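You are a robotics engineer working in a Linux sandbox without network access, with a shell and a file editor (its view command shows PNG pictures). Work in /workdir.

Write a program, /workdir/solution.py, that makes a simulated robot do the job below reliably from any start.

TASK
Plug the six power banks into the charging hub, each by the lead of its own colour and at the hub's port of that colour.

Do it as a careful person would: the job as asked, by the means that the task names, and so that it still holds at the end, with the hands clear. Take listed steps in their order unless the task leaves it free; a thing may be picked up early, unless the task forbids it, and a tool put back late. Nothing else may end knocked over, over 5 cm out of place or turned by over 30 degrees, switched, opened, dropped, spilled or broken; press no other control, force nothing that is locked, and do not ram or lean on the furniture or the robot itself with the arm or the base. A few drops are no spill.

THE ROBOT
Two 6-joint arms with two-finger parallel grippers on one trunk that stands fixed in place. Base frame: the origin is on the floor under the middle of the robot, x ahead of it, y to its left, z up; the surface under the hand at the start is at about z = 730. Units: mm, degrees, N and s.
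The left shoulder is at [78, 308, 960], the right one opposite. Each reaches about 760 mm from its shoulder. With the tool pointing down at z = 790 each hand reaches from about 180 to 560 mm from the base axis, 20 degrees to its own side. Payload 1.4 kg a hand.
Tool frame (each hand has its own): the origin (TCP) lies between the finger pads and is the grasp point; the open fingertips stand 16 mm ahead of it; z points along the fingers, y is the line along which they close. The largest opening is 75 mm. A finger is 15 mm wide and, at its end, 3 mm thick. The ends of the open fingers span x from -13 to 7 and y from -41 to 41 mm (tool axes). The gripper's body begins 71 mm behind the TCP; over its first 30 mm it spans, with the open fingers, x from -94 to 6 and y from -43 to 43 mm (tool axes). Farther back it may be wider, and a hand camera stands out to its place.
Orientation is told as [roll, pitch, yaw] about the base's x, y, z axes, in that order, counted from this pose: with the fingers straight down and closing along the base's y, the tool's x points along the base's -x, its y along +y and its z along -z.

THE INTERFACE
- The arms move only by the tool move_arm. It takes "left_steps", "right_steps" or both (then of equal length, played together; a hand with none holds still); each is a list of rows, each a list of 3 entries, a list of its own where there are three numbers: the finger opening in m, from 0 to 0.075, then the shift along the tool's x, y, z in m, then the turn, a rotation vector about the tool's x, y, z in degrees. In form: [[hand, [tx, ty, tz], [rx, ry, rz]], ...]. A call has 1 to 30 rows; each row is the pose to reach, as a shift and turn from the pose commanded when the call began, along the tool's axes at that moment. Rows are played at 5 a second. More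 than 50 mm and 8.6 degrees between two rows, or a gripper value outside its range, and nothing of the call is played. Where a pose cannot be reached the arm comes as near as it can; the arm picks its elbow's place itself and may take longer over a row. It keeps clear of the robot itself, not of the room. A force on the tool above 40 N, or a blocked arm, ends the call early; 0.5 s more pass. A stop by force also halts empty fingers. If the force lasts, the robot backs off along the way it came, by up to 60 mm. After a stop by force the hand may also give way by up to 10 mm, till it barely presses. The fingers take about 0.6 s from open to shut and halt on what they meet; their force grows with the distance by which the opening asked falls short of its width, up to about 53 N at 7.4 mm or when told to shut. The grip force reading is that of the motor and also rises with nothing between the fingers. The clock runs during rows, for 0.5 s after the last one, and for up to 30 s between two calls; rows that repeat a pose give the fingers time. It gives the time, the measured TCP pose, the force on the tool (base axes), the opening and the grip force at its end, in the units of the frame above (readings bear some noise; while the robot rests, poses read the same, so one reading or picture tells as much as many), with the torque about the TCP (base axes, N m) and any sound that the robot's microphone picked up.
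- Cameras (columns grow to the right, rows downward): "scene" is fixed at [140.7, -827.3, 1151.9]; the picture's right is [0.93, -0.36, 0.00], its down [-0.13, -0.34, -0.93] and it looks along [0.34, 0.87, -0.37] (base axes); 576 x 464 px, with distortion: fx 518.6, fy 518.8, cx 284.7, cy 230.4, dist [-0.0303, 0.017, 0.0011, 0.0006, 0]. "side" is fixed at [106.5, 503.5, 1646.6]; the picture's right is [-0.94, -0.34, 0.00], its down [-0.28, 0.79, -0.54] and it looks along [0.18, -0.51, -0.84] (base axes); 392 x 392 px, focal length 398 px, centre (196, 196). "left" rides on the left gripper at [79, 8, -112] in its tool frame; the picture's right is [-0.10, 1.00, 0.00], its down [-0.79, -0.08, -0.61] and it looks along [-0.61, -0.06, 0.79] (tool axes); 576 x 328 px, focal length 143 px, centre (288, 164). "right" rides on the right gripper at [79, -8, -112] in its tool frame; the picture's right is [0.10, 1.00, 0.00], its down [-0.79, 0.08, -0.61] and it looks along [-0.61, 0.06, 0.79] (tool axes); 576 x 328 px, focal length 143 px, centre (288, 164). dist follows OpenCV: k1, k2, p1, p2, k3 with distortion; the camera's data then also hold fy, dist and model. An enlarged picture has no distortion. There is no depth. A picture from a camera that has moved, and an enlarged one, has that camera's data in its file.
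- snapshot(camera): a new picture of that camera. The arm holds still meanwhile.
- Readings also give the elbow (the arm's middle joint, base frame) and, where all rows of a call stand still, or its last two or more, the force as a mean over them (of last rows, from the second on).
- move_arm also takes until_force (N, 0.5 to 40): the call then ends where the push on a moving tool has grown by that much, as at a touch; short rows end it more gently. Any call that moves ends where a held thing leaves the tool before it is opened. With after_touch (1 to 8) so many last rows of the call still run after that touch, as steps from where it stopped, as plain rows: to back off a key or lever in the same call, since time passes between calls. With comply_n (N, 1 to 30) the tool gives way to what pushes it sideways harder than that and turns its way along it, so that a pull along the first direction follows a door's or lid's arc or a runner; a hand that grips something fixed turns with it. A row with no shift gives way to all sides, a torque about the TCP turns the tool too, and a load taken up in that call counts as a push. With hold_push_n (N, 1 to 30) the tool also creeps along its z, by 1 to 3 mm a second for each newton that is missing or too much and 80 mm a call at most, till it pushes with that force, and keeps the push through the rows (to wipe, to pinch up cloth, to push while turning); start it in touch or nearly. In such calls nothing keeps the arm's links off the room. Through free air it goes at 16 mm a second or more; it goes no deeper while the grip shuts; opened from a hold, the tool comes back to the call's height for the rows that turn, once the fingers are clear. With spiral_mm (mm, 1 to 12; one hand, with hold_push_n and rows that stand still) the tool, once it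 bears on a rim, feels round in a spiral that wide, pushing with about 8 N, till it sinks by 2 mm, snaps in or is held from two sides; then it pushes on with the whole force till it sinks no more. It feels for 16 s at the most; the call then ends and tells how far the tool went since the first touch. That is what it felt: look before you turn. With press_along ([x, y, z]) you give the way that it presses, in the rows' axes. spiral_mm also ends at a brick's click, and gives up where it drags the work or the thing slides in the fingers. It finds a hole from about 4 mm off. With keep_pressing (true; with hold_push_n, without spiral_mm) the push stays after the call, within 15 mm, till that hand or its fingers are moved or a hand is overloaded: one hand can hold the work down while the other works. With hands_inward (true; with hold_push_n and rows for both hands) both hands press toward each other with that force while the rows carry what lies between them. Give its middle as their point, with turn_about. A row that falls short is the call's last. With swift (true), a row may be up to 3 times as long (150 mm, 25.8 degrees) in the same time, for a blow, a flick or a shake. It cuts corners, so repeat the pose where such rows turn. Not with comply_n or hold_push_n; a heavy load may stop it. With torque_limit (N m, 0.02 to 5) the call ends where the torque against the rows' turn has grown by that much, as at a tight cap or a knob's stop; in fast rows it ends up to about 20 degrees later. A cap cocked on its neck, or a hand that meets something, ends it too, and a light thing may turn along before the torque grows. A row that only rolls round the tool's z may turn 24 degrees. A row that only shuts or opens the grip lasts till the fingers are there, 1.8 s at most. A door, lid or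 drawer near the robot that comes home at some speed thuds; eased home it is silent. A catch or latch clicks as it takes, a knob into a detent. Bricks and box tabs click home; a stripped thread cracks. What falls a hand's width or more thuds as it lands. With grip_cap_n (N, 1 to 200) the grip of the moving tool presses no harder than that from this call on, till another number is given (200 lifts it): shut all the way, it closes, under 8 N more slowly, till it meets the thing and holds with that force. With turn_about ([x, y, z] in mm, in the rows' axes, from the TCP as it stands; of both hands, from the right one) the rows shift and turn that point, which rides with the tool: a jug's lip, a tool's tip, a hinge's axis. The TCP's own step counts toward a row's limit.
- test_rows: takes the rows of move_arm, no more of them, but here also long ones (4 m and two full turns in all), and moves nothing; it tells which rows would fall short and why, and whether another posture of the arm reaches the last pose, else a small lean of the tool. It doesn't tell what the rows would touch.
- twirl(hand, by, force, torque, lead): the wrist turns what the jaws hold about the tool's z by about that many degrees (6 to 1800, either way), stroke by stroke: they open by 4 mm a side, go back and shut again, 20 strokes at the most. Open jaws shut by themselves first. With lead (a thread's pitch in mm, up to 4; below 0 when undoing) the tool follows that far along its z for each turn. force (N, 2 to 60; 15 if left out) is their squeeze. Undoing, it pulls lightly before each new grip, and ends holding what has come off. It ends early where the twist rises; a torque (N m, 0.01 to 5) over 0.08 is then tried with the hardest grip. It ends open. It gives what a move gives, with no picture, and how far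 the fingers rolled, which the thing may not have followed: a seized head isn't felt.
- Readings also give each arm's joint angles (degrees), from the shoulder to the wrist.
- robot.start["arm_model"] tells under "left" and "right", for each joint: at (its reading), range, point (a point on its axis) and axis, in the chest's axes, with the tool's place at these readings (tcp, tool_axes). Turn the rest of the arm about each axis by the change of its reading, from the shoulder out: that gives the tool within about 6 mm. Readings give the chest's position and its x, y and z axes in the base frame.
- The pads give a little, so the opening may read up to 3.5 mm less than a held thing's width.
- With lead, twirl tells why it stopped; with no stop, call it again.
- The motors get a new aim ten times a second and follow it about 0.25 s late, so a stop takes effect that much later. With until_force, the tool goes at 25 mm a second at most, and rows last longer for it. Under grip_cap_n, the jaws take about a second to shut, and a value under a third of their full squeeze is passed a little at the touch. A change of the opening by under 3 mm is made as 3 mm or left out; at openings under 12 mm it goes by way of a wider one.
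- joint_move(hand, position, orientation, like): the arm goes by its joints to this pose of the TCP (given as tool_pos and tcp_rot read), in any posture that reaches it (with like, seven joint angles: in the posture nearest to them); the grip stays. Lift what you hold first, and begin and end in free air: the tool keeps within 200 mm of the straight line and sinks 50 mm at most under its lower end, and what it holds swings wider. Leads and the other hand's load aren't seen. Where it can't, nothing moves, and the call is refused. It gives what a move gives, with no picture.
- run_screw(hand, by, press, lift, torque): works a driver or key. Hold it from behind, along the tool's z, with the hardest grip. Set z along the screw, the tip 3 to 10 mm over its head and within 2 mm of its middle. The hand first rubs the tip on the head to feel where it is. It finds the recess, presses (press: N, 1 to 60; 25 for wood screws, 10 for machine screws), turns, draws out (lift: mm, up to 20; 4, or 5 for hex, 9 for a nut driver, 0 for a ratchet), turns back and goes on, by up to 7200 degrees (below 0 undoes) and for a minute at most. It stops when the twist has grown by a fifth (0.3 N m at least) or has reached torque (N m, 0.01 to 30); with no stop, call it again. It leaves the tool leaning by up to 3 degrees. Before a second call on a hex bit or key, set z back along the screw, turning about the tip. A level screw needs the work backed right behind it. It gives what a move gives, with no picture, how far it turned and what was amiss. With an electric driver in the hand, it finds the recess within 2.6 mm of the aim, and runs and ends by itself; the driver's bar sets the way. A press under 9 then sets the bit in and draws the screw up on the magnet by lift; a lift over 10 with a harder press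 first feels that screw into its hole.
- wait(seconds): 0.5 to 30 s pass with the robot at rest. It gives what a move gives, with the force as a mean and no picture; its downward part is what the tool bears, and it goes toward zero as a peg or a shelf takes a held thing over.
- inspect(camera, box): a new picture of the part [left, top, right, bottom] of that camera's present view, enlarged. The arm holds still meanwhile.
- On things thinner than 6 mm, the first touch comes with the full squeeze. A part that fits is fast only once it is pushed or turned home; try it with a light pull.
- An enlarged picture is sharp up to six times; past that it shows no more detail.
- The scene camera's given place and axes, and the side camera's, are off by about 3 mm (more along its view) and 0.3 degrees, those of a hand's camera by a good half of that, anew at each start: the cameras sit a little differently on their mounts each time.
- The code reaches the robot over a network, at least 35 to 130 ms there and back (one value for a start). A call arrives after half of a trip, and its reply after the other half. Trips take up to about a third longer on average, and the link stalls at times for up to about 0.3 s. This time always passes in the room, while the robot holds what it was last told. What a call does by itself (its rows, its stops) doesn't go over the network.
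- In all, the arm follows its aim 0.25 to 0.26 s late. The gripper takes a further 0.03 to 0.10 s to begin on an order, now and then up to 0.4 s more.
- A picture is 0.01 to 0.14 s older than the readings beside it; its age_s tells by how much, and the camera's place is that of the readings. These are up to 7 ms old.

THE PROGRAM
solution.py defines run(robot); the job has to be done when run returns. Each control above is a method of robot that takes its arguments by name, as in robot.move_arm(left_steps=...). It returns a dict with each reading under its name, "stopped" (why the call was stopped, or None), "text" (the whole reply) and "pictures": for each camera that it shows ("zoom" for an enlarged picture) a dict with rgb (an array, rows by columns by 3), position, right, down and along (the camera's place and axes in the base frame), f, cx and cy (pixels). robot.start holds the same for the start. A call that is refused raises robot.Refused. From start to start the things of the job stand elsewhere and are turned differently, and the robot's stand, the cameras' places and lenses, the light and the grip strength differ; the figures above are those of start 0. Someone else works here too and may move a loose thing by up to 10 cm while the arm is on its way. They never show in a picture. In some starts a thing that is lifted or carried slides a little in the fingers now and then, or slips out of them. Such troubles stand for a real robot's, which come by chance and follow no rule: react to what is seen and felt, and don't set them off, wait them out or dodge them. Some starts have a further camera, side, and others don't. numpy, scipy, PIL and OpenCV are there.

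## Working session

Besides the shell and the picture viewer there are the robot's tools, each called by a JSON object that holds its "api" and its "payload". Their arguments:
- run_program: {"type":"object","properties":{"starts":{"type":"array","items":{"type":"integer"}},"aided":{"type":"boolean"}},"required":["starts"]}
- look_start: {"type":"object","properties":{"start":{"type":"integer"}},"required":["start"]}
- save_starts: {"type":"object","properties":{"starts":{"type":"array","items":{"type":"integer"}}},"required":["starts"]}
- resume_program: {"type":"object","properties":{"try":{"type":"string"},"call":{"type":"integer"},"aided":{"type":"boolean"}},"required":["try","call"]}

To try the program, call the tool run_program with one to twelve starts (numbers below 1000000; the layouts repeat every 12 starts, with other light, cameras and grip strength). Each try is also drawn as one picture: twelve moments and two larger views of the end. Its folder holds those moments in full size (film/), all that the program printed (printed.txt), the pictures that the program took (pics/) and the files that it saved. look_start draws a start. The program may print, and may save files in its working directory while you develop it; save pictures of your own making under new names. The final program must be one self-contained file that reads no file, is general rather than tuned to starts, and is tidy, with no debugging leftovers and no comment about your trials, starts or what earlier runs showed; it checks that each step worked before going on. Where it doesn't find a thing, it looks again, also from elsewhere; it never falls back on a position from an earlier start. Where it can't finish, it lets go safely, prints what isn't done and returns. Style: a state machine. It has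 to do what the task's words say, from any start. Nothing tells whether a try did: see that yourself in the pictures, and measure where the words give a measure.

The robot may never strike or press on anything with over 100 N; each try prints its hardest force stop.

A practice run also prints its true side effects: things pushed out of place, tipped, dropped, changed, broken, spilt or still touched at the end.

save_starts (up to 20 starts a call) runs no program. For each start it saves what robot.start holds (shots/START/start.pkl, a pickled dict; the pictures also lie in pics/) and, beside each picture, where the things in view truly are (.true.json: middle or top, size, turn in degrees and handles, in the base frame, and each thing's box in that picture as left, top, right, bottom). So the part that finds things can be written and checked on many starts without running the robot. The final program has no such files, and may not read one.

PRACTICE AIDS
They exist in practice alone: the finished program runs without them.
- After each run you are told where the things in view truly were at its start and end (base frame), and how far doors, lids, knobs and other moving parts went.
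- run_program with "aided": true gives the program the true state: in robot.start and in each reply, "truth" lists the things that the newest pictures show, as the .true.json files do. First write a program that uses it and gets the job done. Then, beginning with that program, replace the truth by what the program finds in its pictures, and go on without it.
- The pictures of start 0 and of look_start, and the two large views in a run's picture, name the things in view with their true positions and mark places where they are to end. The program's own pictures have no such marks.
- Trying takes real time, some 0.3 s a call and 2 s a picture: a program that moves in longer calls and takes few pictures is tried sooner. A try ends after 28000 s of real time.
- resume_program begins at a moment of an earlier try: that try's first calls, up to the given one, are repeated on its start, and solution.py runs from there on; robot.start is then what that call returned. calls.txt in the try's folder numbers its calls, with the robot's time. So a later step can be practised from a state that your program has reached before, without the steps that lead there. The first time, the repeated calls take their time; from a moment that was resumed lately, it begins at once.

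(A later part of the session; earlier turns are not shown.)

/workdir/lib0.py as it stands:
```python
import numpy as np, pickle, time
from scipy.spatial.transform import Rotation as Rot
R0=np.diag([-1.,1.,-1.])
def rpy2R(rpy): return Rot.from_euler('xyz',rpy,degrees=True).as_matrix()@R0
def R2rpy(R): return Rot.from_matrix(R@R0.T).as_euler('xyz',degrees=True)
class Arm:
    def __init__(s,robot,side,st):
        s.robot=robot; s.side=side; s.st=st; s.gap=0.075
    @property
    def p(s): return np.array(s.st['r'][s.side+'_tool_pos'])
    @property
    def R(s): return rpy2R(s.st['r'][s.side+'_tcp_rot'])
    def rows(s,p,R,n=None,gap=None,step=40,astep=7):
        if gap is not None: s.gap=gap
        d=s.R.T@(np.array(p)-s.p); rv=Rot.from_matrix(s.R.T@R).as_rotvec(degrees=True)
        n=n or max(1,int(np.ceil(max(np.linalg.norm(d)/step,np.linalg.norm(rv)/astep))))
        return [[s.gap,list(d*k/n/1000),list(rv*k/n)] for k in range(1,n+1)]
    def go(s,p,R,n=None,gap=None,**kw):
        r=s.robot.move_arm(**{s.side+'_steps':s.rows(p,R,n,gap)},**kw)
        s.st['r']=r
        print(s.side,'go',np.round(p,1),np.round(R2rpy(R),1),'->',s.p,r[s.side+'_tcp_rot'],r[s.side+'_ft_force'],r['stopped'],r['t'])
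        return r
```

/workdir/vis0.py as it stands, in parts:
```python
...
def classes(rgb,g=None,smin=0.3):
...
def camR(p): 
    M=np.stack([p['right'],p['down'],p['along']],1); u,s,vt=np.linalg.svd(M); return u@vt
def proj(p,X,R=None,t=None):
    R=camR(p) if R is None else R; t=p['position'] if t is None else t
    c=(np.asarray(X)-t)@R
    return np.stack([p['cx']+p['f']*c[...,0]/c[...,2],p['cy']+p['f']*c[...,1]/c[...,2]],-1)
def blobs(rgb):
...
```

```bash
cd /workdir; cat > t2.py <<'EOF'
from vis0 import *
import json
log=pickle.load(open('runs/005_start0/calib.pkl','rb'))
order=[3,4,0,5,2,1]
def model(g):
    x0,y0,yaw,P,zf,xt,zt=g
    pts=[]
    for top in (0,1):
        for i,c in enumerate(order):
            pts.append([xt*top,(2.5-i)*P,zt if top else zf])
    return Rot.from_euler('z',yaw,degrees=True).apply(pts)+[x0,y0,730]
g=np.array([535,-90,0,35,10,14,48.])
cols=np.array(order*2)
obs=[]
for i in range(1,len(log),2):
    cam,p,r=log[i]
    B=[b for b in blobs(p['rgb']) if 0.985<b['fill']<1.03 and 8<b['mu'][0]<568 and 8<b['mu'][1]<320]
    X=model(g); uv=proj(p,X); sc=p['f']/np.linalg.norm(X-p['position'],axis=1)
    best=(0,None)
    for b in B:
        for j in np.nonzero(cols==b['c'])[0]:
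            d=b['mu']-uv[j]
            if np.linalg.norm(d)>0.2*p['f']*1.5: continue
            m=[]
            for k in range(12):
                cand=[(np.linalg.norm(bb['mu']-uv[k]-d)/sc[k],n) for n,bb in enumerate(B) if bb['c']==cols[k]]
                if cand and min(cand)[0]<14: m.append((k,min(cand)[1]))
            if len(m)>best[0]: best=(len(m),m)
    if best[0]>=8:
        ks=np.array([k for k,n in best[1]]); U=np.array([B[n]['mu'] for k,n in best[1]])
        obs.append((i,ks,U))
print(len(obs))
def res(v):
    g=v[:7]; X=model(g); out=[]
    for n,(i,ks,U) in enumerate(obs):
        p=log[i][1]; w=v[7+6*n:13+6*n]
        R=Rot.from_rotvec(w[:3],degrees=True).as_matrix()@camR(p)
        out+= list(((proj(p,X[ks],R,p['position']+w[3:])-U)/0.3).ravel())
        out+= list(w[:3]/4)+list(w[3:]/8)
    return np.array(out)
v=np.r_[g,np.zeros(6*len(obs))]
s=least_squares(res,v,loss='soft_l1')
print(s.x[:7].round(2), np.median(np.abs(s.fun)))
for n,(i,ks,U) in enumerate(obs): print(i,log[i][0],len(ks),s.x[7+6*n:13+6*n].round(1),log[i][2][log[i][0]+'_joint angles'])
pickle.dump((obs,s.x),open('ba.pkl','wb'))
EOF
python3 t2.py
```

```text
44
[ 534.9  -106.45   -0.65   36.76    8.02   14.6    51.91] 0.16450963607075172
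1 right 11 [-1.2  1.2 -4.3  3.1  2.2 -1.7] [20.4, 30.5, 0.0, 110.3, 5.8, 95.9, 20.4]
5 right 11 [-1.2 -0.2 -3.9  4.7  0.7 -4. ] [34.7, 29.9, 0.0, 108.3, 10.1, 114.7, 32.3]
7 right 11 [-2.3  0.1 -4.   1.2  2.3 -1.8] [41.6, 25.9, 0.0, 100.2, 30.8, 101.6, 17.1]
9 right 10 [ 0.2  2.8 -4.1 -3.7  3.1  0.6] [-3.6, 12.1, 0.0, 126.8, 4.1, 76.4, -21.8]
11 right 11 [-1.9  1.1 -3.4  0.6 -2.  -0.3] [24.5, 12.1, 0.0, 120.6, 25.8, 86.3, 3.3]
13 right 11 [-2.6 -0.5 -3.7  4.7  4.  -3.1] [44.4, 49.1, 0.0, 65.7, 51.0, 104.7, 26.1]
15 right 9 [-1.8  1.  -3.8 -0.4  2.2  0.2] [22.5, 9.4, 0.0, 118.8, 28.2, 94.7, 9.0]
17 right 12 [-1.9  0.5 -4.7  0.6  5.3 -3.7] [36.6, 29.4, 0.0, 98.3, 15.4, 98.1, 17.0]
19 right 9 [-2.6 -1.  -3.2  0.5 -0.8 -4.8] [38.6, 29.4, 0.0, 88.9, 50.0, 92.4, 39.5]
21 right 11 [-2.9 -1.3 -3.  -1.2  2.7 -7.6] [38.1, 25.4, 0.0, 100.8, 44.1, 95.6, 47.6]
23 right 12 [-1.3  0.7 -3.8  3.5  3.9 -2.3] [38.0, 23.0, 0.0, 106.6, 14.5, 107.0, 31.1]
27 right 8 [-1.9  1.5 -3.7  7.5  1.3  0.3] [7.0, 32.9, 0.0, 87.6, 47.7, 98.9, 20.8]
29 right 9 [-1.2  0.8 -3.9  3.3  0.8 -0.3] [13.8, -1.5, 0.0, 131.9, 24.6, 106.4, 21.0]
31 right 9 [-1.2  0.5 -3.8  3.7 -0.3  0. ] [24.3, 7.0, 0.0, 135.6, 8.6, 112.5, 24.9]
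33 right 10 [-2.6  0.1 -3.8  7.4  3.6 -3.3] [38.5, 44.4, 0.0, 77.0, 42.0, 100.2, 39.8]
35 right 8 [-1.4  1.4 -3.7  5.6  2.   0.1] [7.2, 18.1, 0.0, 108.2, 33.9, 101.3, 20.9]
41 right 11 [-1.6  1.2 -4.   6.6  1.5  0.3] [20.2, 25.0, 0.0, 100.3, 30.8, 103.5, 24.4]
43 right 9 [-1.9 -0.8 -3.4  4.8  0.5 -4.1] [49.0, 32.7, 0.0, 101.8, 24.2, 114.6, 41.2]
45 right 10 [-1.1  2.7 -3.8 -1.5  2.1  3. ] [-3.8, 22.9, 0.0, 100.7, 38.0, 77.9, -23.1]
49 right 11 [-1.9  0.9 -4.   7.7  1.  -1.6] [22.4, 30.4, 0.0, 104.2, 23.7, 102.0, 36.7]
53 right 9 [-2.1  1.2 -4.2  0.8  1.5  0.1] [37.9, 28.1, 0.0, 110.4, 10.3, 91.7, 12.0]
55 right 8 [-1.4  1.6 -4.  -1.3  2.7  0.4] [17.5, 20.9, 0.0, 114.7, 16.0, 91.3, -4.1]
57 right 12 [-2.3  0.3 -3.7  9.   3.8 -2.3] [33.3, 50.4, 0.0, 54.0, 60.4, 103.5, 37.5]
63 left 9 [-1.  -1.5  1.7 -0.   1.8  3.2] [8.1, 13.9, 0.0, 111.1, 43.0, 95.2, 14.3]
65 left 8 [-1.9 -0.6  1.6 -2.5 -3.1  1. ] [36.8, 40.7, 0.0, 94.5, 19.2, 105.8, 31.4]
67 left 9 [-1.2 -1.2  2.2 -4.8 -5.7  1.1] [44.0, 41.2, 0.0, 76.7, 51.1, 99.4, 48.5]
69 left 12 [-0.9 -1.   1.9  0.1  1.9  1.9] [11.9, 31.0, 0.0, 94.4, 42.2, 86.7, -0.1]
71 left 12 [-1.7 -0.6  1.6 -1.1 -5.6  2.1] [39.8, 59.6, 0.0, 42.7, 62.5, 109.6, 43.4]
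73 left 12 [-2.1 -1.   1.2 -4.  -6.2  1.3] [54.1, 38.9, 0.0, 83.4, 49.6, 127.4, 73.7]
75 left 8 [-2.2 -0.3  1.1 -5.3 -4.1  0.3] [46.1, 37.0, 0.0, 97.2, 14.7, 109.0, 24.3]
79 left 11 [-0.9 -1.3  1.9  0.6  1.8  1.8] [11.2, 34.0, 0.0, 86.3, 50.9, 94.2, -12.2]
83 left 10 [-1.7 -0.4  1.5 -5.4 -2.4  1.5] [46.5, 29.8, 0.0, 93.6, 38.6, 100.8, 22.2]
87 left 10 [-2.2  0.1  1.4 -3.5 -2.   2.4] [46.7, 33.9, 0.0, 96.8, 21.2, 107.2, 19.8]
89 left 9 [-1.5 -1.5  1.7 -2.5  0.6  0.2] [23.2, 21.4, 0.0, 123.4, 23.3, 101.5, 15.0]
91 left 9 [-1.9 -0.6  2.  -5.5 -4.7  0.3] [46.7, 37.0, 0.0, 91.3, 28.3, 107.0, 24.0]
99 left 9 [-2.3 -0.6  0.9 -2.  -0.5  0.2] [24.8, 25.4, 0.0, 118.4, -5.4, 99.6, 6.0]
101 left 11 [-2.  -0.7  1.5 -3.5 -4.4  2.6] [42.6, 36.5, 0.0, 85.1, 37.4, 110.0, 42.1]
103 left 12 [-1.6 -0.9  1.4 -0.7  2.7  3. ] [6.5, 7.1, 0.0, 123.8, 19.2, 88.1, 8.8]
105 left 11 [-1.7 -1.2  1.7 -1.3 -1.6  2.3] [32.2, 24.3, 0.0, 108.2, 35.4, 106.4, 35.4]
111 left 12 [-2.1 -0.8  1.3 -3.6 -5.4  3. ] [44.3, 32.8, 0.0, 86.6, 37.9, 116.9, 53.9]
113 left 11 [-2.3 -1.4  1.  -3.4 -2.1  2.3] [33.0, 3.7, 0.0, 129.0, 20.3, 117.9, 34.6]
115 left 11 [-2.  -0.6  1.5 -2.8 -2.9  2.4] [47.7, 35.2, 0.0, 89.1, 38.2, 109.8, 46.5]
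117 left 10 [-1.9 -0.7  1.5 -4.2 -5.5  0.2] [42.8, 52.8, 0.0, 64.5, 45.1, 108.8, 31.8]
119 left 8 [-1.9 -0.5  1.6 -3.7 -0.9 -0.4] [43.0, 41.6, 0.0, 84.6, 31.9, 99.7, 18.4]
```

```bash
cd /workdir; cat > t3.py <<'EOF'
from vis0 import *
from lib0 import rpy2R
log=pickle.load(open('runs/005_start0/calib.pkl','rb'))
S=pickle.load(open('shots/0/start.pkl','rb'))
obs,x=pickle.load(open('ba.pkl','rb'))
J=[0,1,3,4,5,6]
def fk(side,q):
    m=S['arm_model'][side]; R=np.eye(3); t=np.array([0,0,960.]); ax=[];pt=[]
    for j in J:
        a=np.array(m['axis'][j]); a/=np.linalg.norm(a); p=np.array(m['point'][j])
        ax.append(R@a); pt.append(R@p+t)
        Q=Rot.from_rotvec(a*(q[j]-m['at'][j]),degrees=True).as_matrix()
        t=t+R@(p-Q@p); R=R@Q
    return R@np.array(m['tool_axes']).T, R@m['tcp']+t, np.array(ax),np.array(pt)
if __name__=='__main__':
  e=[]
  for cam,p,r in log[::2]:
    R,t,ax,pt=fk(cam,r[cam+'_joint angles'])
    Rr=rpy2R(r[cam+'_tcp_rot']);tr=np.array(r[cam+'_tool_pos'])
    e.append(np.r_[t-tr,Rot.from_matrix(R@Rr.T).as_rotvec(degrees=True),Rr.T@(p['position']-tr)])
  e=np.array(e); print(e[:30].mean(0).round(2),e[:30].std(0).round(2),e[30:].mean(0).round(2),e[30:].std(0).round(2),sep='\n')
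  order=[3,4,0,5,2,1]
  def model(g):
    x0,y0,yaw,P,zf,xt,zt=g
    pts=[[xt*top,(2.5-i)*P,zt if top else zf] for top in (0,1) for i in range(6)]
    return Rot.from_euler('z',yaw,degrees=True).apply(pts)+[x0,y0,730]
  pre={i:fk(log[i][0],log[i][2][log[i][0]+'_joint angles']) for i,_,_ in obs}
  def campose(i,w):
    cam,p,r=log[i]; R,t,ax,pt=pre[i]
    # gravity torque proxies
    wrist=pt[3]; com=0.5*(pt[4]+t)
    g=np.array([0,0,-1.])
    tau=np.array([np.cross(com-pt[k],g)@ax[k] for k in range(6)])/300
    dq=w[:6]+w[6:12]*tau
    Rc=camR(p); tc=p['position'].copy()
    tc=tc+Rc@w[12:15]; Rc=Rc@Rot.from_rotvec(w[15:18],degrees=True).as_matrix()
    for k in range(5,-1,-1):
        Q=Rot.from_rotvec(ax[k]*dq[k],degrees=True).as_matrix()
        tc=pt[k]+Q@(tc-pt[k]); Rc=Q@Rc
    return Rc,tc
  for sg in (1e-3,2):
    def res(v):
        X=model(v[:7]); out=[]
        for i,ks,U in obs:
            w=v[7:25] if log[i][0]=='right' else v[25:43]
            out+=list(((proj(log[i][1],X[ks],*campose(i,w))-U)/1).ravel())
        pr=np.r_[[3]*6,[sg]*6,[1.5]*3,[0.2]*3]
        return np.r_[out,v[7:25]/pr,v[25:43]/pr]
    s=least_squares(res,np.r_[x[:7],np.zeros(36)],loss='soft_l1')
    np.set_printoptions(suppress=True,linewidth=150)
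    print(s.x[:7].round(2),np.sqrt(np.mean(s.fun**2)));print(s.x[7:25].round(2));print(s.x[25:].round(2))
  # per picture residual pose
  X=model(s.x[:7]); E=[]
  for i,ks,U in obs:
    w=s.x[7:25] if log[i][0]=='right' else s.x[25:43]
    Rc,tc=campose(i,w)
    f=lambda d:(proj(log[i][1],X[ks],Rot.from_rotvec(d[:3],degrees=True).as_matrix()@Rc,tc+d[3:])-U).ravel()
    E.append(least_squares(f,np.zeros(6),loss='soft_l1',f_scale=0.3).x)
  print(np.array(E).round(1)[::2]); print(np.std(E,0))
EOF
python3 t3.py
```

```text
[ 6.0000e-02  1.0000e-02  2.0000e-02 -1.0000e-02 -1.0000e-02  1.0000e-02
  7.8670e+01 -7.4700e+00 -1.1183e+02]
[0.24 0.29 0.22 0.04 0.05 0.06 0.2  0.2  0.25]
[ 2.0000e-02  5.0000e-02 -2.0000e-02  1.0000e-02  0.0000e+00  1.0000e-02
  7.8680e+01  7.3300e+00 -1.1257e+02]
[0.18 0.23 0.28 0.04 0.05 0.05 0.34 0.27 0.22]
[ 526.66 -113.12   -1.51   36.28    6.46   14.78   49.69] 1.5173984461184997
[-1.01  0.78  0.61  1.28  2.45  3.3   0.    0.    0.    0.   -0.   -0.    1.98  4.31  0.53  0.03  0.   -0.06]
[ 1.09  1.26  0.29 -2.27 -0.09  2.17 -0.   -0.   -0.   -0.    0.   -0.    3.48  7.16 -7.19  0.04 -0.17 -0.29]
[ 525.24 -113.78   -1.51   36.19    3.68   14.85   46.78] 1.463235474389664
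[-1.06  0.44  0.41  1.08  2.36  3.26  0.    0.18  0.58  0.04  0.69 -1.18  2.25  2.53  1.96  0.05 -0.06 -0.14]
[ 1.25  0.45  0.92 -2.15 -0.04  2.23 -0.    0.27 -0.45  1.38  4.37  0.83  2.99  4.29 -3.43  0.13 -0.15 -0.33]
[[-0.  -0.3 -0.1 -0.6  0.  -1.2]
 [-0.  -0.1 -0.  -0.8 -0.3 -0.4]
 [ 0.3 -0.3  0.6  1.2 -4.  -2.1]
 [ 0.  -0.1  0.2 -0.9 -0.  -0.1]
 [ 0.5 -1.5  0.7 -7.6 -5.6 -4. ]
 [ 0.   0.1  0.3 -1.4  1.6  0.1]
 [ 0.1  0.1 -0.  -0.2 -0.7  0.5]
 [-0.1 -0.   0.1 -0.3  0.   0.2]
 [ 0.1  0.4  0.   1.2 -0.7  1.5]
 [ 0.1 -0.   0.1 -0.1 -0.8 -0.4]
 [-0.   0.1  0.   0.5 -0.2  0.5]
 [ 0.2  0.1  0.1 -0.3 -0.4  0.6]
 [ 0.   0.   0.2  0.6 -1.5 -0.3]
 [ 0.  -0.2  0.  -0.6  0.4 -0.4]
 [ 0.3  0.2  0.1  1.5 -0.4  0.5]
 [ 0.1 -0.2  0.  -0.5  1.  -0.1]
 [-0.2  0.4  0.2  1.5 -0.4  1.7]
 [ 0.1 -0.2  0.6 -1.1 -2.5 -0.6]
 [ 0.   0.1  0.1  0.  -1.1  1. ]
 [ 0.   0.1  0.1  0.6 -0.3  0.4]
 [ 0.1 -0.2 -0.   0.1 -1.  -1.3]
 [ 0.   0.  -0.  -1.2 -1.4  0.2]]
[0.14529771 0.42617849 0.22193849 2.2140278  1.36113106 1.62796722]
```

```bash
cd /workdir; cat > t4.py <<'EOF'
from t3 import *
np.set_printoptions(suppress=True,linewidth=170,precision=2)
g=np.array([528,-112,-1.5,36,8,14.5,51.])
def model(g):
    x0,y0,yaw,P,zf,xt,zt=g
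    pts=[[xt*top,(2.5-i)*P,zt if top else zf] for top in (0,1) for i in range(6)]
    return Rot.from_euler('z',yaw,degrees=True).apply(pts)+[x0,y0,730]
# shape first
def res(v):
    X=model([528,-112,-1.5,36,8,v[0],v[1]]); out=[]
    for n,(i,ks,U) in enumerate(obs):
        p=log[i][1]; w=v[2+6*n:8+6*n]
        R=Rot.from_rotvec(w[:3],degrees=True).as_matrix()@camR(p)
        out+= list(((proj(p,X[ks],R,p['position']+w[3:])-U)/0.1).ravel())
    return np.array(out)
s=least_squares(res,np.r_[14.5,51,np.zeros(6*len(obs))],loss='cauchy')
print(s.x[:2]); W=s.x[2:].reshape(-1,6)
k=0;rms=[]
for i,ks,U in obs: rms.append(np.sqrt(np.mean(s.fun[k:k+2*len(ks)]**2))*.1); k+=2*len(ks)
print(np.array(rms))
pickle.dump((s.x,rms),open('pnp.pkl','wb'))
for n,(i,ks,U) in enumerate(obs):
    cam,p,r=log[i]; q=np.array(r[cam+'_joint angles']); R,t,ax,pt=fk(cam,q)
    Jm=np.r_[ax.T,np.cross(ax,p['position']-pt).T*np.pi/180]
    qp=np.array(log[i-2][2][cam+'_joint angles'])
    print(i,cam[0],q[J],np.linalg.solve(Jm,W[n]),np.sign(q-qp)[J].astype(int),round(rms[n],2))
EOF
python3 t4.py
```

```text
[14.63 50.88]
[1.31 1.88 0.03 0.04 1.96 0.03 0.04 1.5  2.04 2.09 0.03 0.03 0.05 0.05 2.88 0.02 0.07 1.03 0.05 6.44 2.49 0.03 0.06 0.04 0.17 0.28 0.05 0.06 1.71 0.06 0.07 0.04 1.43
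 1.56 0.09 0.08 0.05 0.09 0.06 0.03 0.06 0.38 0.03 0.66]
1 r [ 20.4  30.5 110.3   5.8  95.9  20.4] [-0.91  1.33 -1.55  2.9   2.47  3.28] [ 1  1  1 -1  1  1] 1.31
5 r [ 34.7  29.9 108.3  10.1 114.7  32.3] [-1.09  1.31 -1.53  2.89  2.45  3.07] [ 1  1 -1 -1  1  1] 1.88
7 r [ 41.6  25.9 100.2  30.8 101.6  17.1] [-0.85  1.62 -1.18  2.1   2.85  3.25] [ 1 -1 -1  1 -1 -1] 0.03
9 r [ -3.6  12.1 126.8   4.1  76.4 -21.8] [ 0.15  0.94 -0.6   1.96  3.13  4.2 ] [-1 -1  1 -1 -1 -1] 0.04
11 r [ 24.5  12.1 120.6  25.8  86.3   3.3] [-0.4   1.26 -0.71  1.63  2.97  3.72] [ 1  0 -1  1  1  1] 1.96
13 r [ 44.4  49.1  65.7  51.  104.7  26.1] [-1.    2.17 -2.46  2.83  2.71  3.06] [ 1  1 -1  1  1  1] 0.03
15 r [ 22.5   9.4 118.8  28.2  94.7   9. ] [-0.37  1.43 -0.75  1.65  2.78  3.48] [-1 -1  1 -1 -1 -1] 0.04
17 r [36.6 29.4 98.3 15.4 98.1 17. ] [-0.92  1.65 -1.81  2.96  2.64  3.23] [ 1  1 -1 -1  1  1] 1.5
19 r [38.6 29.4 88.9 50.  92.4 39.5] [-1.44  2.11 -2.4   3.08  2.33  2.56] [ 1  0 -1  1 -1  1] 2.04
21 r [ 38.1  25.4 100.8  44.1  95.6  47.6] [-0.61  1.26 -0.34  1.13  2.99  3.03] [-1 -1  1 -1  1  1] 2.09
23 r [ 38.   23.  106.6  14.5 107.   31.1] [-0.69  1.55 -1.39  2.51  2.62  3.16] [-1 -1  1 -1  1 -1] 0.03
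27 r [ 7.  32.9 87.6 47.7 98.9 20.8] [-0.77  2.07 -2.05  2.68  2.4   3.43] [ 1  1 -1  1  1  1] 0.03
29 r [ 13.8  -1.5 131.9  24.6 106.4  21. ] [-0.73  1.76 -1.09  1.88  2.5   3.47] [ 1 -1  1 -1  1  1] 0.05
31 r [ 24.3   7.  135.6   8.6 112.5  24.9] [-1.14  1.42 -1.65  2.93  2.21  3.05] [ 1  1  1 -1  1  1] 0.05
33 r [ 38.5  44.4  77.   42.  100.2  39.8] [-1.01  1.66 -1.57  2.33  2.83  3.02] [ 1  1 -1  1 -1  1] 2.88
35 r [  7.2  18.1 108.2  33.9 101.3  20.9] [-0.54  1.88 -1.55  2.38  2.45  3.46] [-1 -1  1 -1  1 -1] 0.02
41 r [ 20.2  25.  100.3  30.8 103.5  24.4] [-0.98  2.05 -2.25  3.12  2.37  3.25] [ 1  1 -1  1  1  1] 0.07
43 r [ 49.   32.7 101.8  24.2 114.6  41.2] [-1.09  1.45 -1.15  2.1   2.8   2.88] [ 1  1  1 -1  1  1] 1.03
45 r [ -3.8  22.9 100.7  38.   77.9 -23.1] [-0.07  1.13 -0.56  1.65  2.75  4.04] [-1 -1 -1  1 -1 -1] 0.05
49 r [ 22.4  30.4 104.2  23.7 102.   36.7] [ -2.45  10.88 -19.45  19.51  -0.22   2.96] [ 1  1 -1  1 -1  1] 6.44
53 r [ 37.9  28.1 110.4  10.3  91.7  12. ] [-0.94  1.38 -1.67  3.06  2.57  3.21] [ 1  1 -1  1  1  1] 2.49
55 r [ 17.5  20.9 114.7  16.   91.3  -4.1] [-0.23  1.36 -1.02  2.13  2.87  3.68] [-1 -1  1  1 -1 -1] 0.03
57 r [ 33.3  50.4  54.   60.4 103.5  37.5] [-1.09  2.72 -3.53  3.42  2.44  3.06] [ 1  1 -1  1  1  1] 0.06
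63 l [  8.1  13.9 111.1  43.   95.2  14.3] [ 0.69  0.46 -1.08 -0.39 -0.47  1.72] [-1 -1 -1  1 -1  1] 0.04
65 l [ 36.8  40.7  94.5  19.2 105.8  31.4] [ 0.52 -0.01  0.1  -0.92 -0.83  1.78] [ 1  1 -1 -1  1  1] 0.17
67 l [44.  41.2 76.7 51.1 99.4 48.5] [ 0.69 -0.22  0.37 -1.12 -0.15  1.99] [ 1  1 -1  1 -1  1] 0.28
69 l [11.9 31.  94.4 42.2 86.7 -0.1] [ 0.61  0.66 -1.12 -0.38 -0.39  1.77] [-1 -1  1 -1 -1 -1] 0.05
71 l [ 39.8  59.6  42.7  62.5 109.6  43.4] [ 0.67  0.58 -0.97 -0.22 -0.77  1.84] [ 1  1 -1  1  1  1] 0.06
73 l [ 54.1  38.9  83.4  49.6 127.4  73.7] [ 0.75 -0.25  0.48 -1.36 -0.64  1.52] [ 1 -1  1 -1  1  1] 1.71
75 l [ 46.1  37.   97.2  14.7 109.   24.3] [ 0.78 -0.19  0.39 -1.1  -0.85  1.87] [-1 -1  1 -1 -1 -1] 0.06
79 l [ 11.2  34.   86.3  50.9  94.2 -12.2] [ 0.76  0.84 -1.52 -0.27 -0.42  1.95] [-1 -1  1  1 -1 -1] 0.07
83 l [ 46.5  29.8  93.6  38.6 100.8  22.2] [ 0.69 -0.08  0.03 -0.87 -0.59  1.74] [-1 -1 -1  1 -1 -1] 0.04
87 l [ 46.7  33.9  96.8  21.2 107.2  19.8] [ 0.47 -0.09 -0.09 -0.56 -0.87  1.89] [ 1  1 -1  1  1  1] 1.43
89 l [ 23.2  21.4 123.4  23.3 101.5  15. ] [ 0.52  0.16 -0.72 -0.63 -0.63  1.52] [-1 -1  1  1 -1 -1] 1.56
91 l [ 46.7  37.   91.3  28.3 107.   24. ] [ 0.65 -0.16  0.26 -0.98 -0.46  2.1 ] [ 1  1 -1  1  1  1] 0.09
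99 l [ 24.8  25.4 118.4  -5.4  99.6   6. ] [ 0.61  0.16 -0.24 -0.57 -1.05  1.89] [-1 -1 -1 -1 -1 -1] 0.08
101 l [ 42.6  36.5  85.1  37.4 110.   42.1] [ 0.68 -0.08 -0.06 -0.68 -0.71  1.87] [ 1  1 -1  1  1  1] 0.05
103 l [  6.5   7.1 123.8  19.2  88.1   8.8] [ 0.52  0.56 -0.88 -0.37 -0.77  1.7 ] [-1 -1  1 -1 -1 -1] 0.09
105 l [ 32.2  24.3 108.2  35.4 106.4  35.4] [ 0.45  0.05 -0.61 -0.46 -0.69  1.6 ] [ 1  1 -1  1  1  1] 0.06
111 l [ 44.3  32.8  86.6  37.9 116.9  53.9] [ 0.81 -0.17  0.24 -0.97 -0.64  1.88] [ 1  1 -1  1  1  1] 0.03
113 l [ 33.    3.7 129.   20.3 117.9  34.6] [ 0.71 -0.2  -0.15 -0.89 -0.85  1.61] [-1 -1  1 -1  1 -1] 0.06
115 l [ 47.7  35.2  89.1  38.2 109.8  46.5] [ 0.63 -0.33  0.48 -1.17 -0.47  1.85] [ 1  1 -1  1 -1  1] 0.38
117 l [ 42.8  52.8  64.5  45.1 108.8  31.8] [ 0.88 -0.09  0.29 -1.05 -0.63  1.91] [-1  1 -1  1 -1 -1] 0.03
119 l [43.  41.6 84.6 31.9 99.7 18.4] [ 0.49 -0.01  0.14 -0.9  -0.59  1.9 ] [ 1 -1  1 -1 -1 -1] 0.66
```

```bash
cd /workdir; cat > t5.py <<'EOF'
from t3 import *
from PIL import Image, ImageDraw
x,rms=pickle.load(open('pnp.pkl','rb')); W=x[2:].reshape(-1,6)
RH=Rot.from_euler('z',-1.5,degrees=True).as_matrix(); tH=np.array([528,-112,730.])
def views():
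  for n,(i,ks,U) in enumerate(obs):
    if rms[n]>0.1: continue
    p=log[i][1]; R=Rot.from_rotvec(W[n,:3],degrees=True).as_matrix()@camR(p); t=p['position']+W[n,3:]
    yield i,p,RH.T@R,RH.T@(t-tH)
def rect(p,R,t,o,a,b,w,h,s):
    u,v=np.meshgrid(np.arange(int(w*s))/s,np.arange(int(h*s))/s)
    X=np.array(o)+u[...,None]*np.array(a)+v[...,None]*np.array(b)
    uv=proj(p,X,R,t).astype(np.float32)
    im=cv2.remap(p['rgb'],uv[...,0],uv[...,1],cv2.INTER_CUBIC).astype(np.float32)
    ok=(uv[...,0]>0)&(uv[...,0]<575)&(uv[...,1]>0)&(uv[...,1]<327)
    im[~ok]=np.nan
    return im
def grid(im,s,o0,sg0,o1,sg1,step=10):
    I=Image.fromarray(np.nan_to_num(im).clip(0,255).astype(np.uint8)); d=ImageDraw.Draw(I)
    for k in range(0,int(I.width/s),step): d.line([k*s,0,k*s,6],fill=(255,255,0)); d.text((k*s+2,6),str(o0+sg0*k),fill=(255,255,0)) if k%20==0 else 0
    for k in range(0,int(I.height/s),step): d.line([0,k*s,6,k*s],fill=(255,255,0)); d.text((8,k*s-5),str(o1+sg1*k),fill=(255,255,0))
    return np.array(I)
if __name__=='__main__':
    import warnings; warnings.simplefilter('ignore')
    A=np.nanmedian([rect(p,R,t,[0,130,60],[0,-1,0],[0,0,-1],260,70,6) for i,p,R,t in views()],0)
    B=np.nanmedian([rect(p,R,t,[100,260,8.5],[0,-1,0],[-1,0,0],520,250,3) for i,p,R,t in views()],0)
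    Image.fromarray(np.vstack([grid(A,6,130,-1,60,-1),grid(B,3,260,-1,100,-1)])).save('v/m.png')
EOF
python3 t5.py
```

```text
(no output)
```

View /workdir/v/m.png

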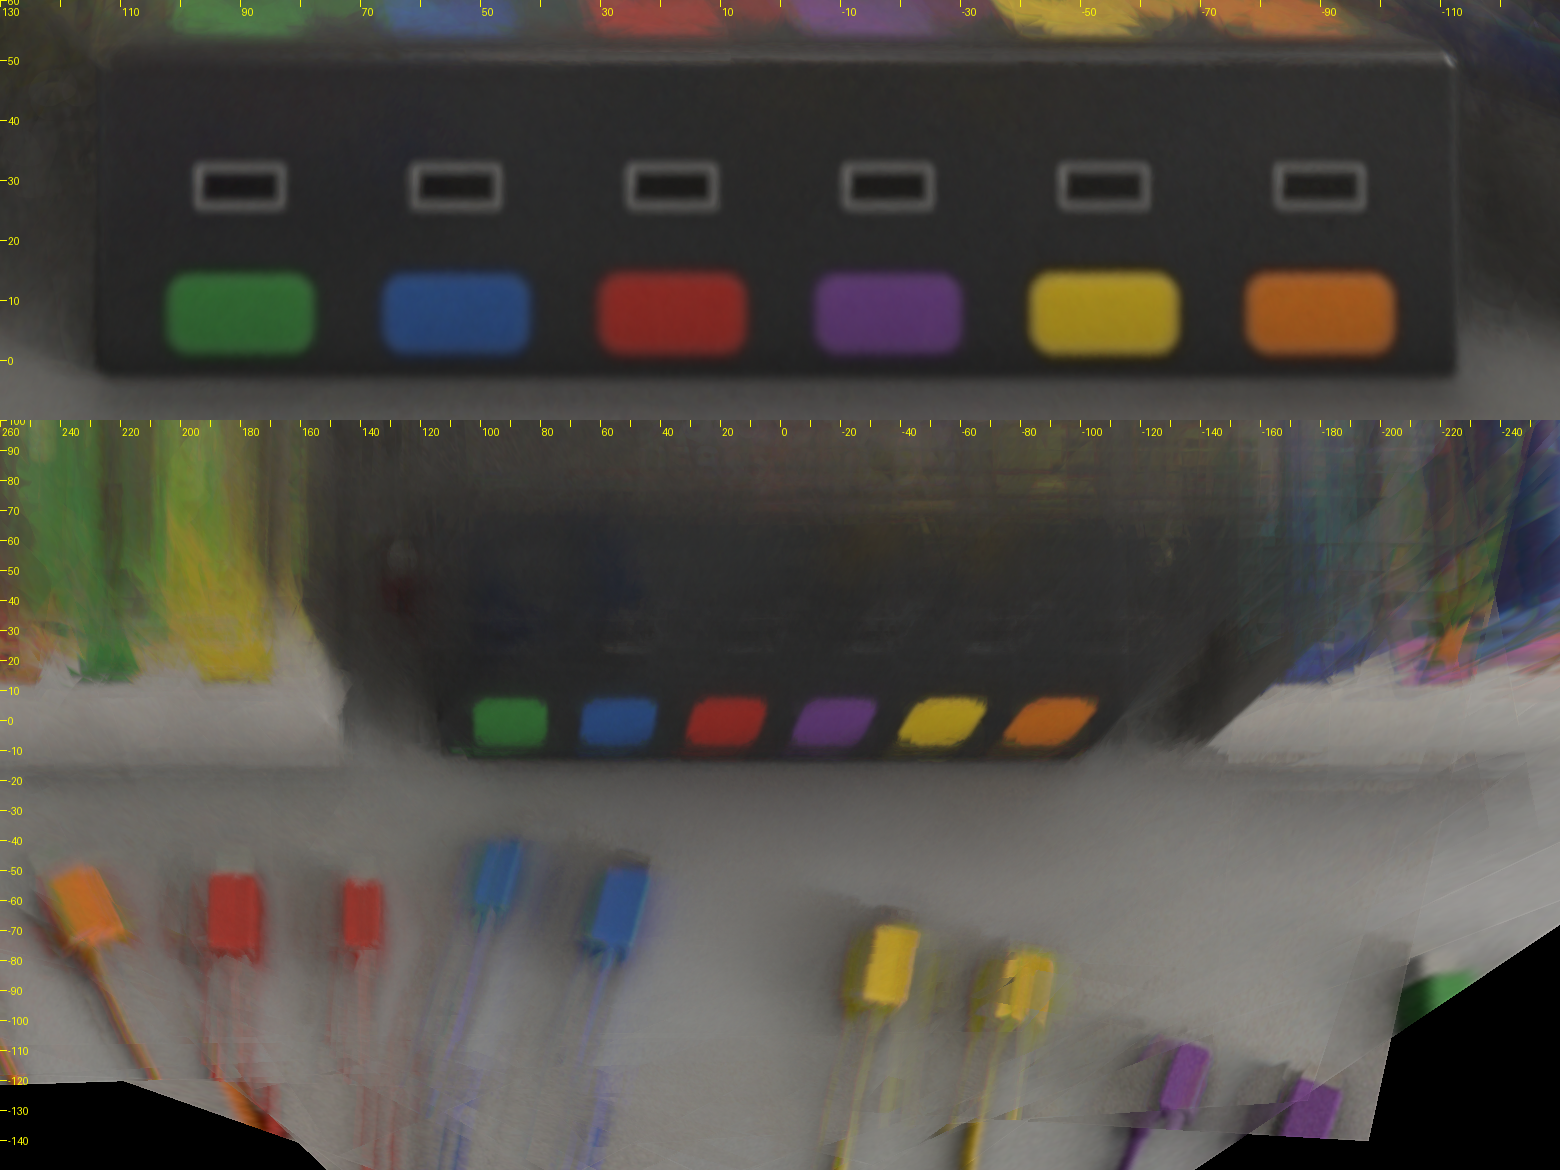

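```bash
cd /workdir; cat > t6.py <<'EOF'
from t5 import *
import json
np.set_printoptions(suppress=True,linewidth=170,precision=2)
T={t['name']:t for t in json.load(open('shots/0/pics/000_side.true.json'))['things'] if 'plug' in t['name']}
rays={}
for i,p,R,t in views():
    k,ch=classes(p['rgb'])
    for n,th in T.items():
        c=NAMES.index(n.split()[0])
        X=RH.T@(np.array(th['centre'])-tH)+[-4,-6,-2]
        uv=proj(p,X,R,t); sc=p['f']/((X-t)@R[:,2])
        if not(25*sc<uv[0]<576-25*sc and 22*sc<uv[1]<328-22*sc): continue
        m=(k==c); 
        lvl=np.percentile(ch[m],80) if m.sum()>50 else 999
        m=(m&(ch>0.4*lvl)).astype(np.uint8)
        r=int(3.2*sc); m=cv2.morphologyEx(m,cv2.MORPH_OPEN,cv2.getStructuringElement(cv2.MORPH_ELLIPSE,(2*r+1,2*r+1)))
        nn,lab,st,cen=cv2.connectedComponentsWithStats(m)
        if nn<2: continue
        d=np.linalg.norm(cen[1:]-uv,axis=1)/sc; j=d.argmin()
        if d[j]>14: continue
        u=cen[1+j]; v=R@np.array([(u[0]-p['cx'])/p['f'],(u[1]-p['cy'])/p['f'],1]); v/=np.linalg.norm(v)
        rays.setdefault(n,[]).append((t,v))
A=[];B=[]
for n,rs in rays.items():
    if len(rs)<4: continue
    f=lambda X:np.concatenate([np.cross(X-t,v) for t,v in rs])
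    s=least_squares(f,np.zeros(3),loss='cauchy',f_scale=0.4)
    print(n,len(rs),s.x,T[n]['centre'],np.median(abs(s.fun)).round(2))
    A.append(s.x[:2]);B.append(T[n]['centre'][:2])
M,_=cv2.estimateAffinePartial2D(np.array(A),np.array(B),method=cv2.LMEDS); print(M,np.hypot(*M[0,:2]),36*np.hypot(*M[0,:2]),np.degrees(np.arctan2(M[1,0],M[0,0])))
import warnings; warnings.simplefilter('ignore')
ims=[]
for x in (-4,0,4):
    ims.append(grid(np.nanmedian([rect(p,R,t,[x,310,50],[0,-1,0],[0,0,-1],170,60,5) for i,p,R,t in views() if t[1]>120],0),5,310,-1,50,-1))
    ims[-1]=np.hstack([ims[-1],grid(np.nanmedian([rect(p,R,t,[x,-140,50],[0,-1,0],[0,0,-1],170,60,5) for i,p,R,t in views() if t[1]<40],0),5,-140,-1,50,-1)])
Image.fromarray(np.vstack(ims)).save('v/m.png')
EOF
python3 t6.py
```

```text
red large plug 12 [-61.26 185.12   1.17] [472.0, 85.0, 734.0] 0.17
red small plug 16 [-61.02 141.19   0.7 ] [471.0, 41.0, 734.0] 0.19
blue large plug 22 [-60.06  52.52   1.24] [473.0, -48.0, 734.0] 0.14
blue small plug 23 [-47.63  94.81   0.47] [484.0, -5.0, 734.0] 0.15
orange large plug 6 [-57.69 232.53   0.99] [474.0, 134.0, 734.0] 0.16
yellow large plug 13 [-79.83 -39.78   1.65] [453.0, -140.0, 734.0] 0.16
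yellow small plug 8 [-86.53 -82.86   1.21] [445.0, -183.0, 734.0] 0.29
[[   1.      0.    532.49]
 [  -0.      1.   -100.21]] 1.0032623347338316 36.11744405041794 -0.004387376873267904
```

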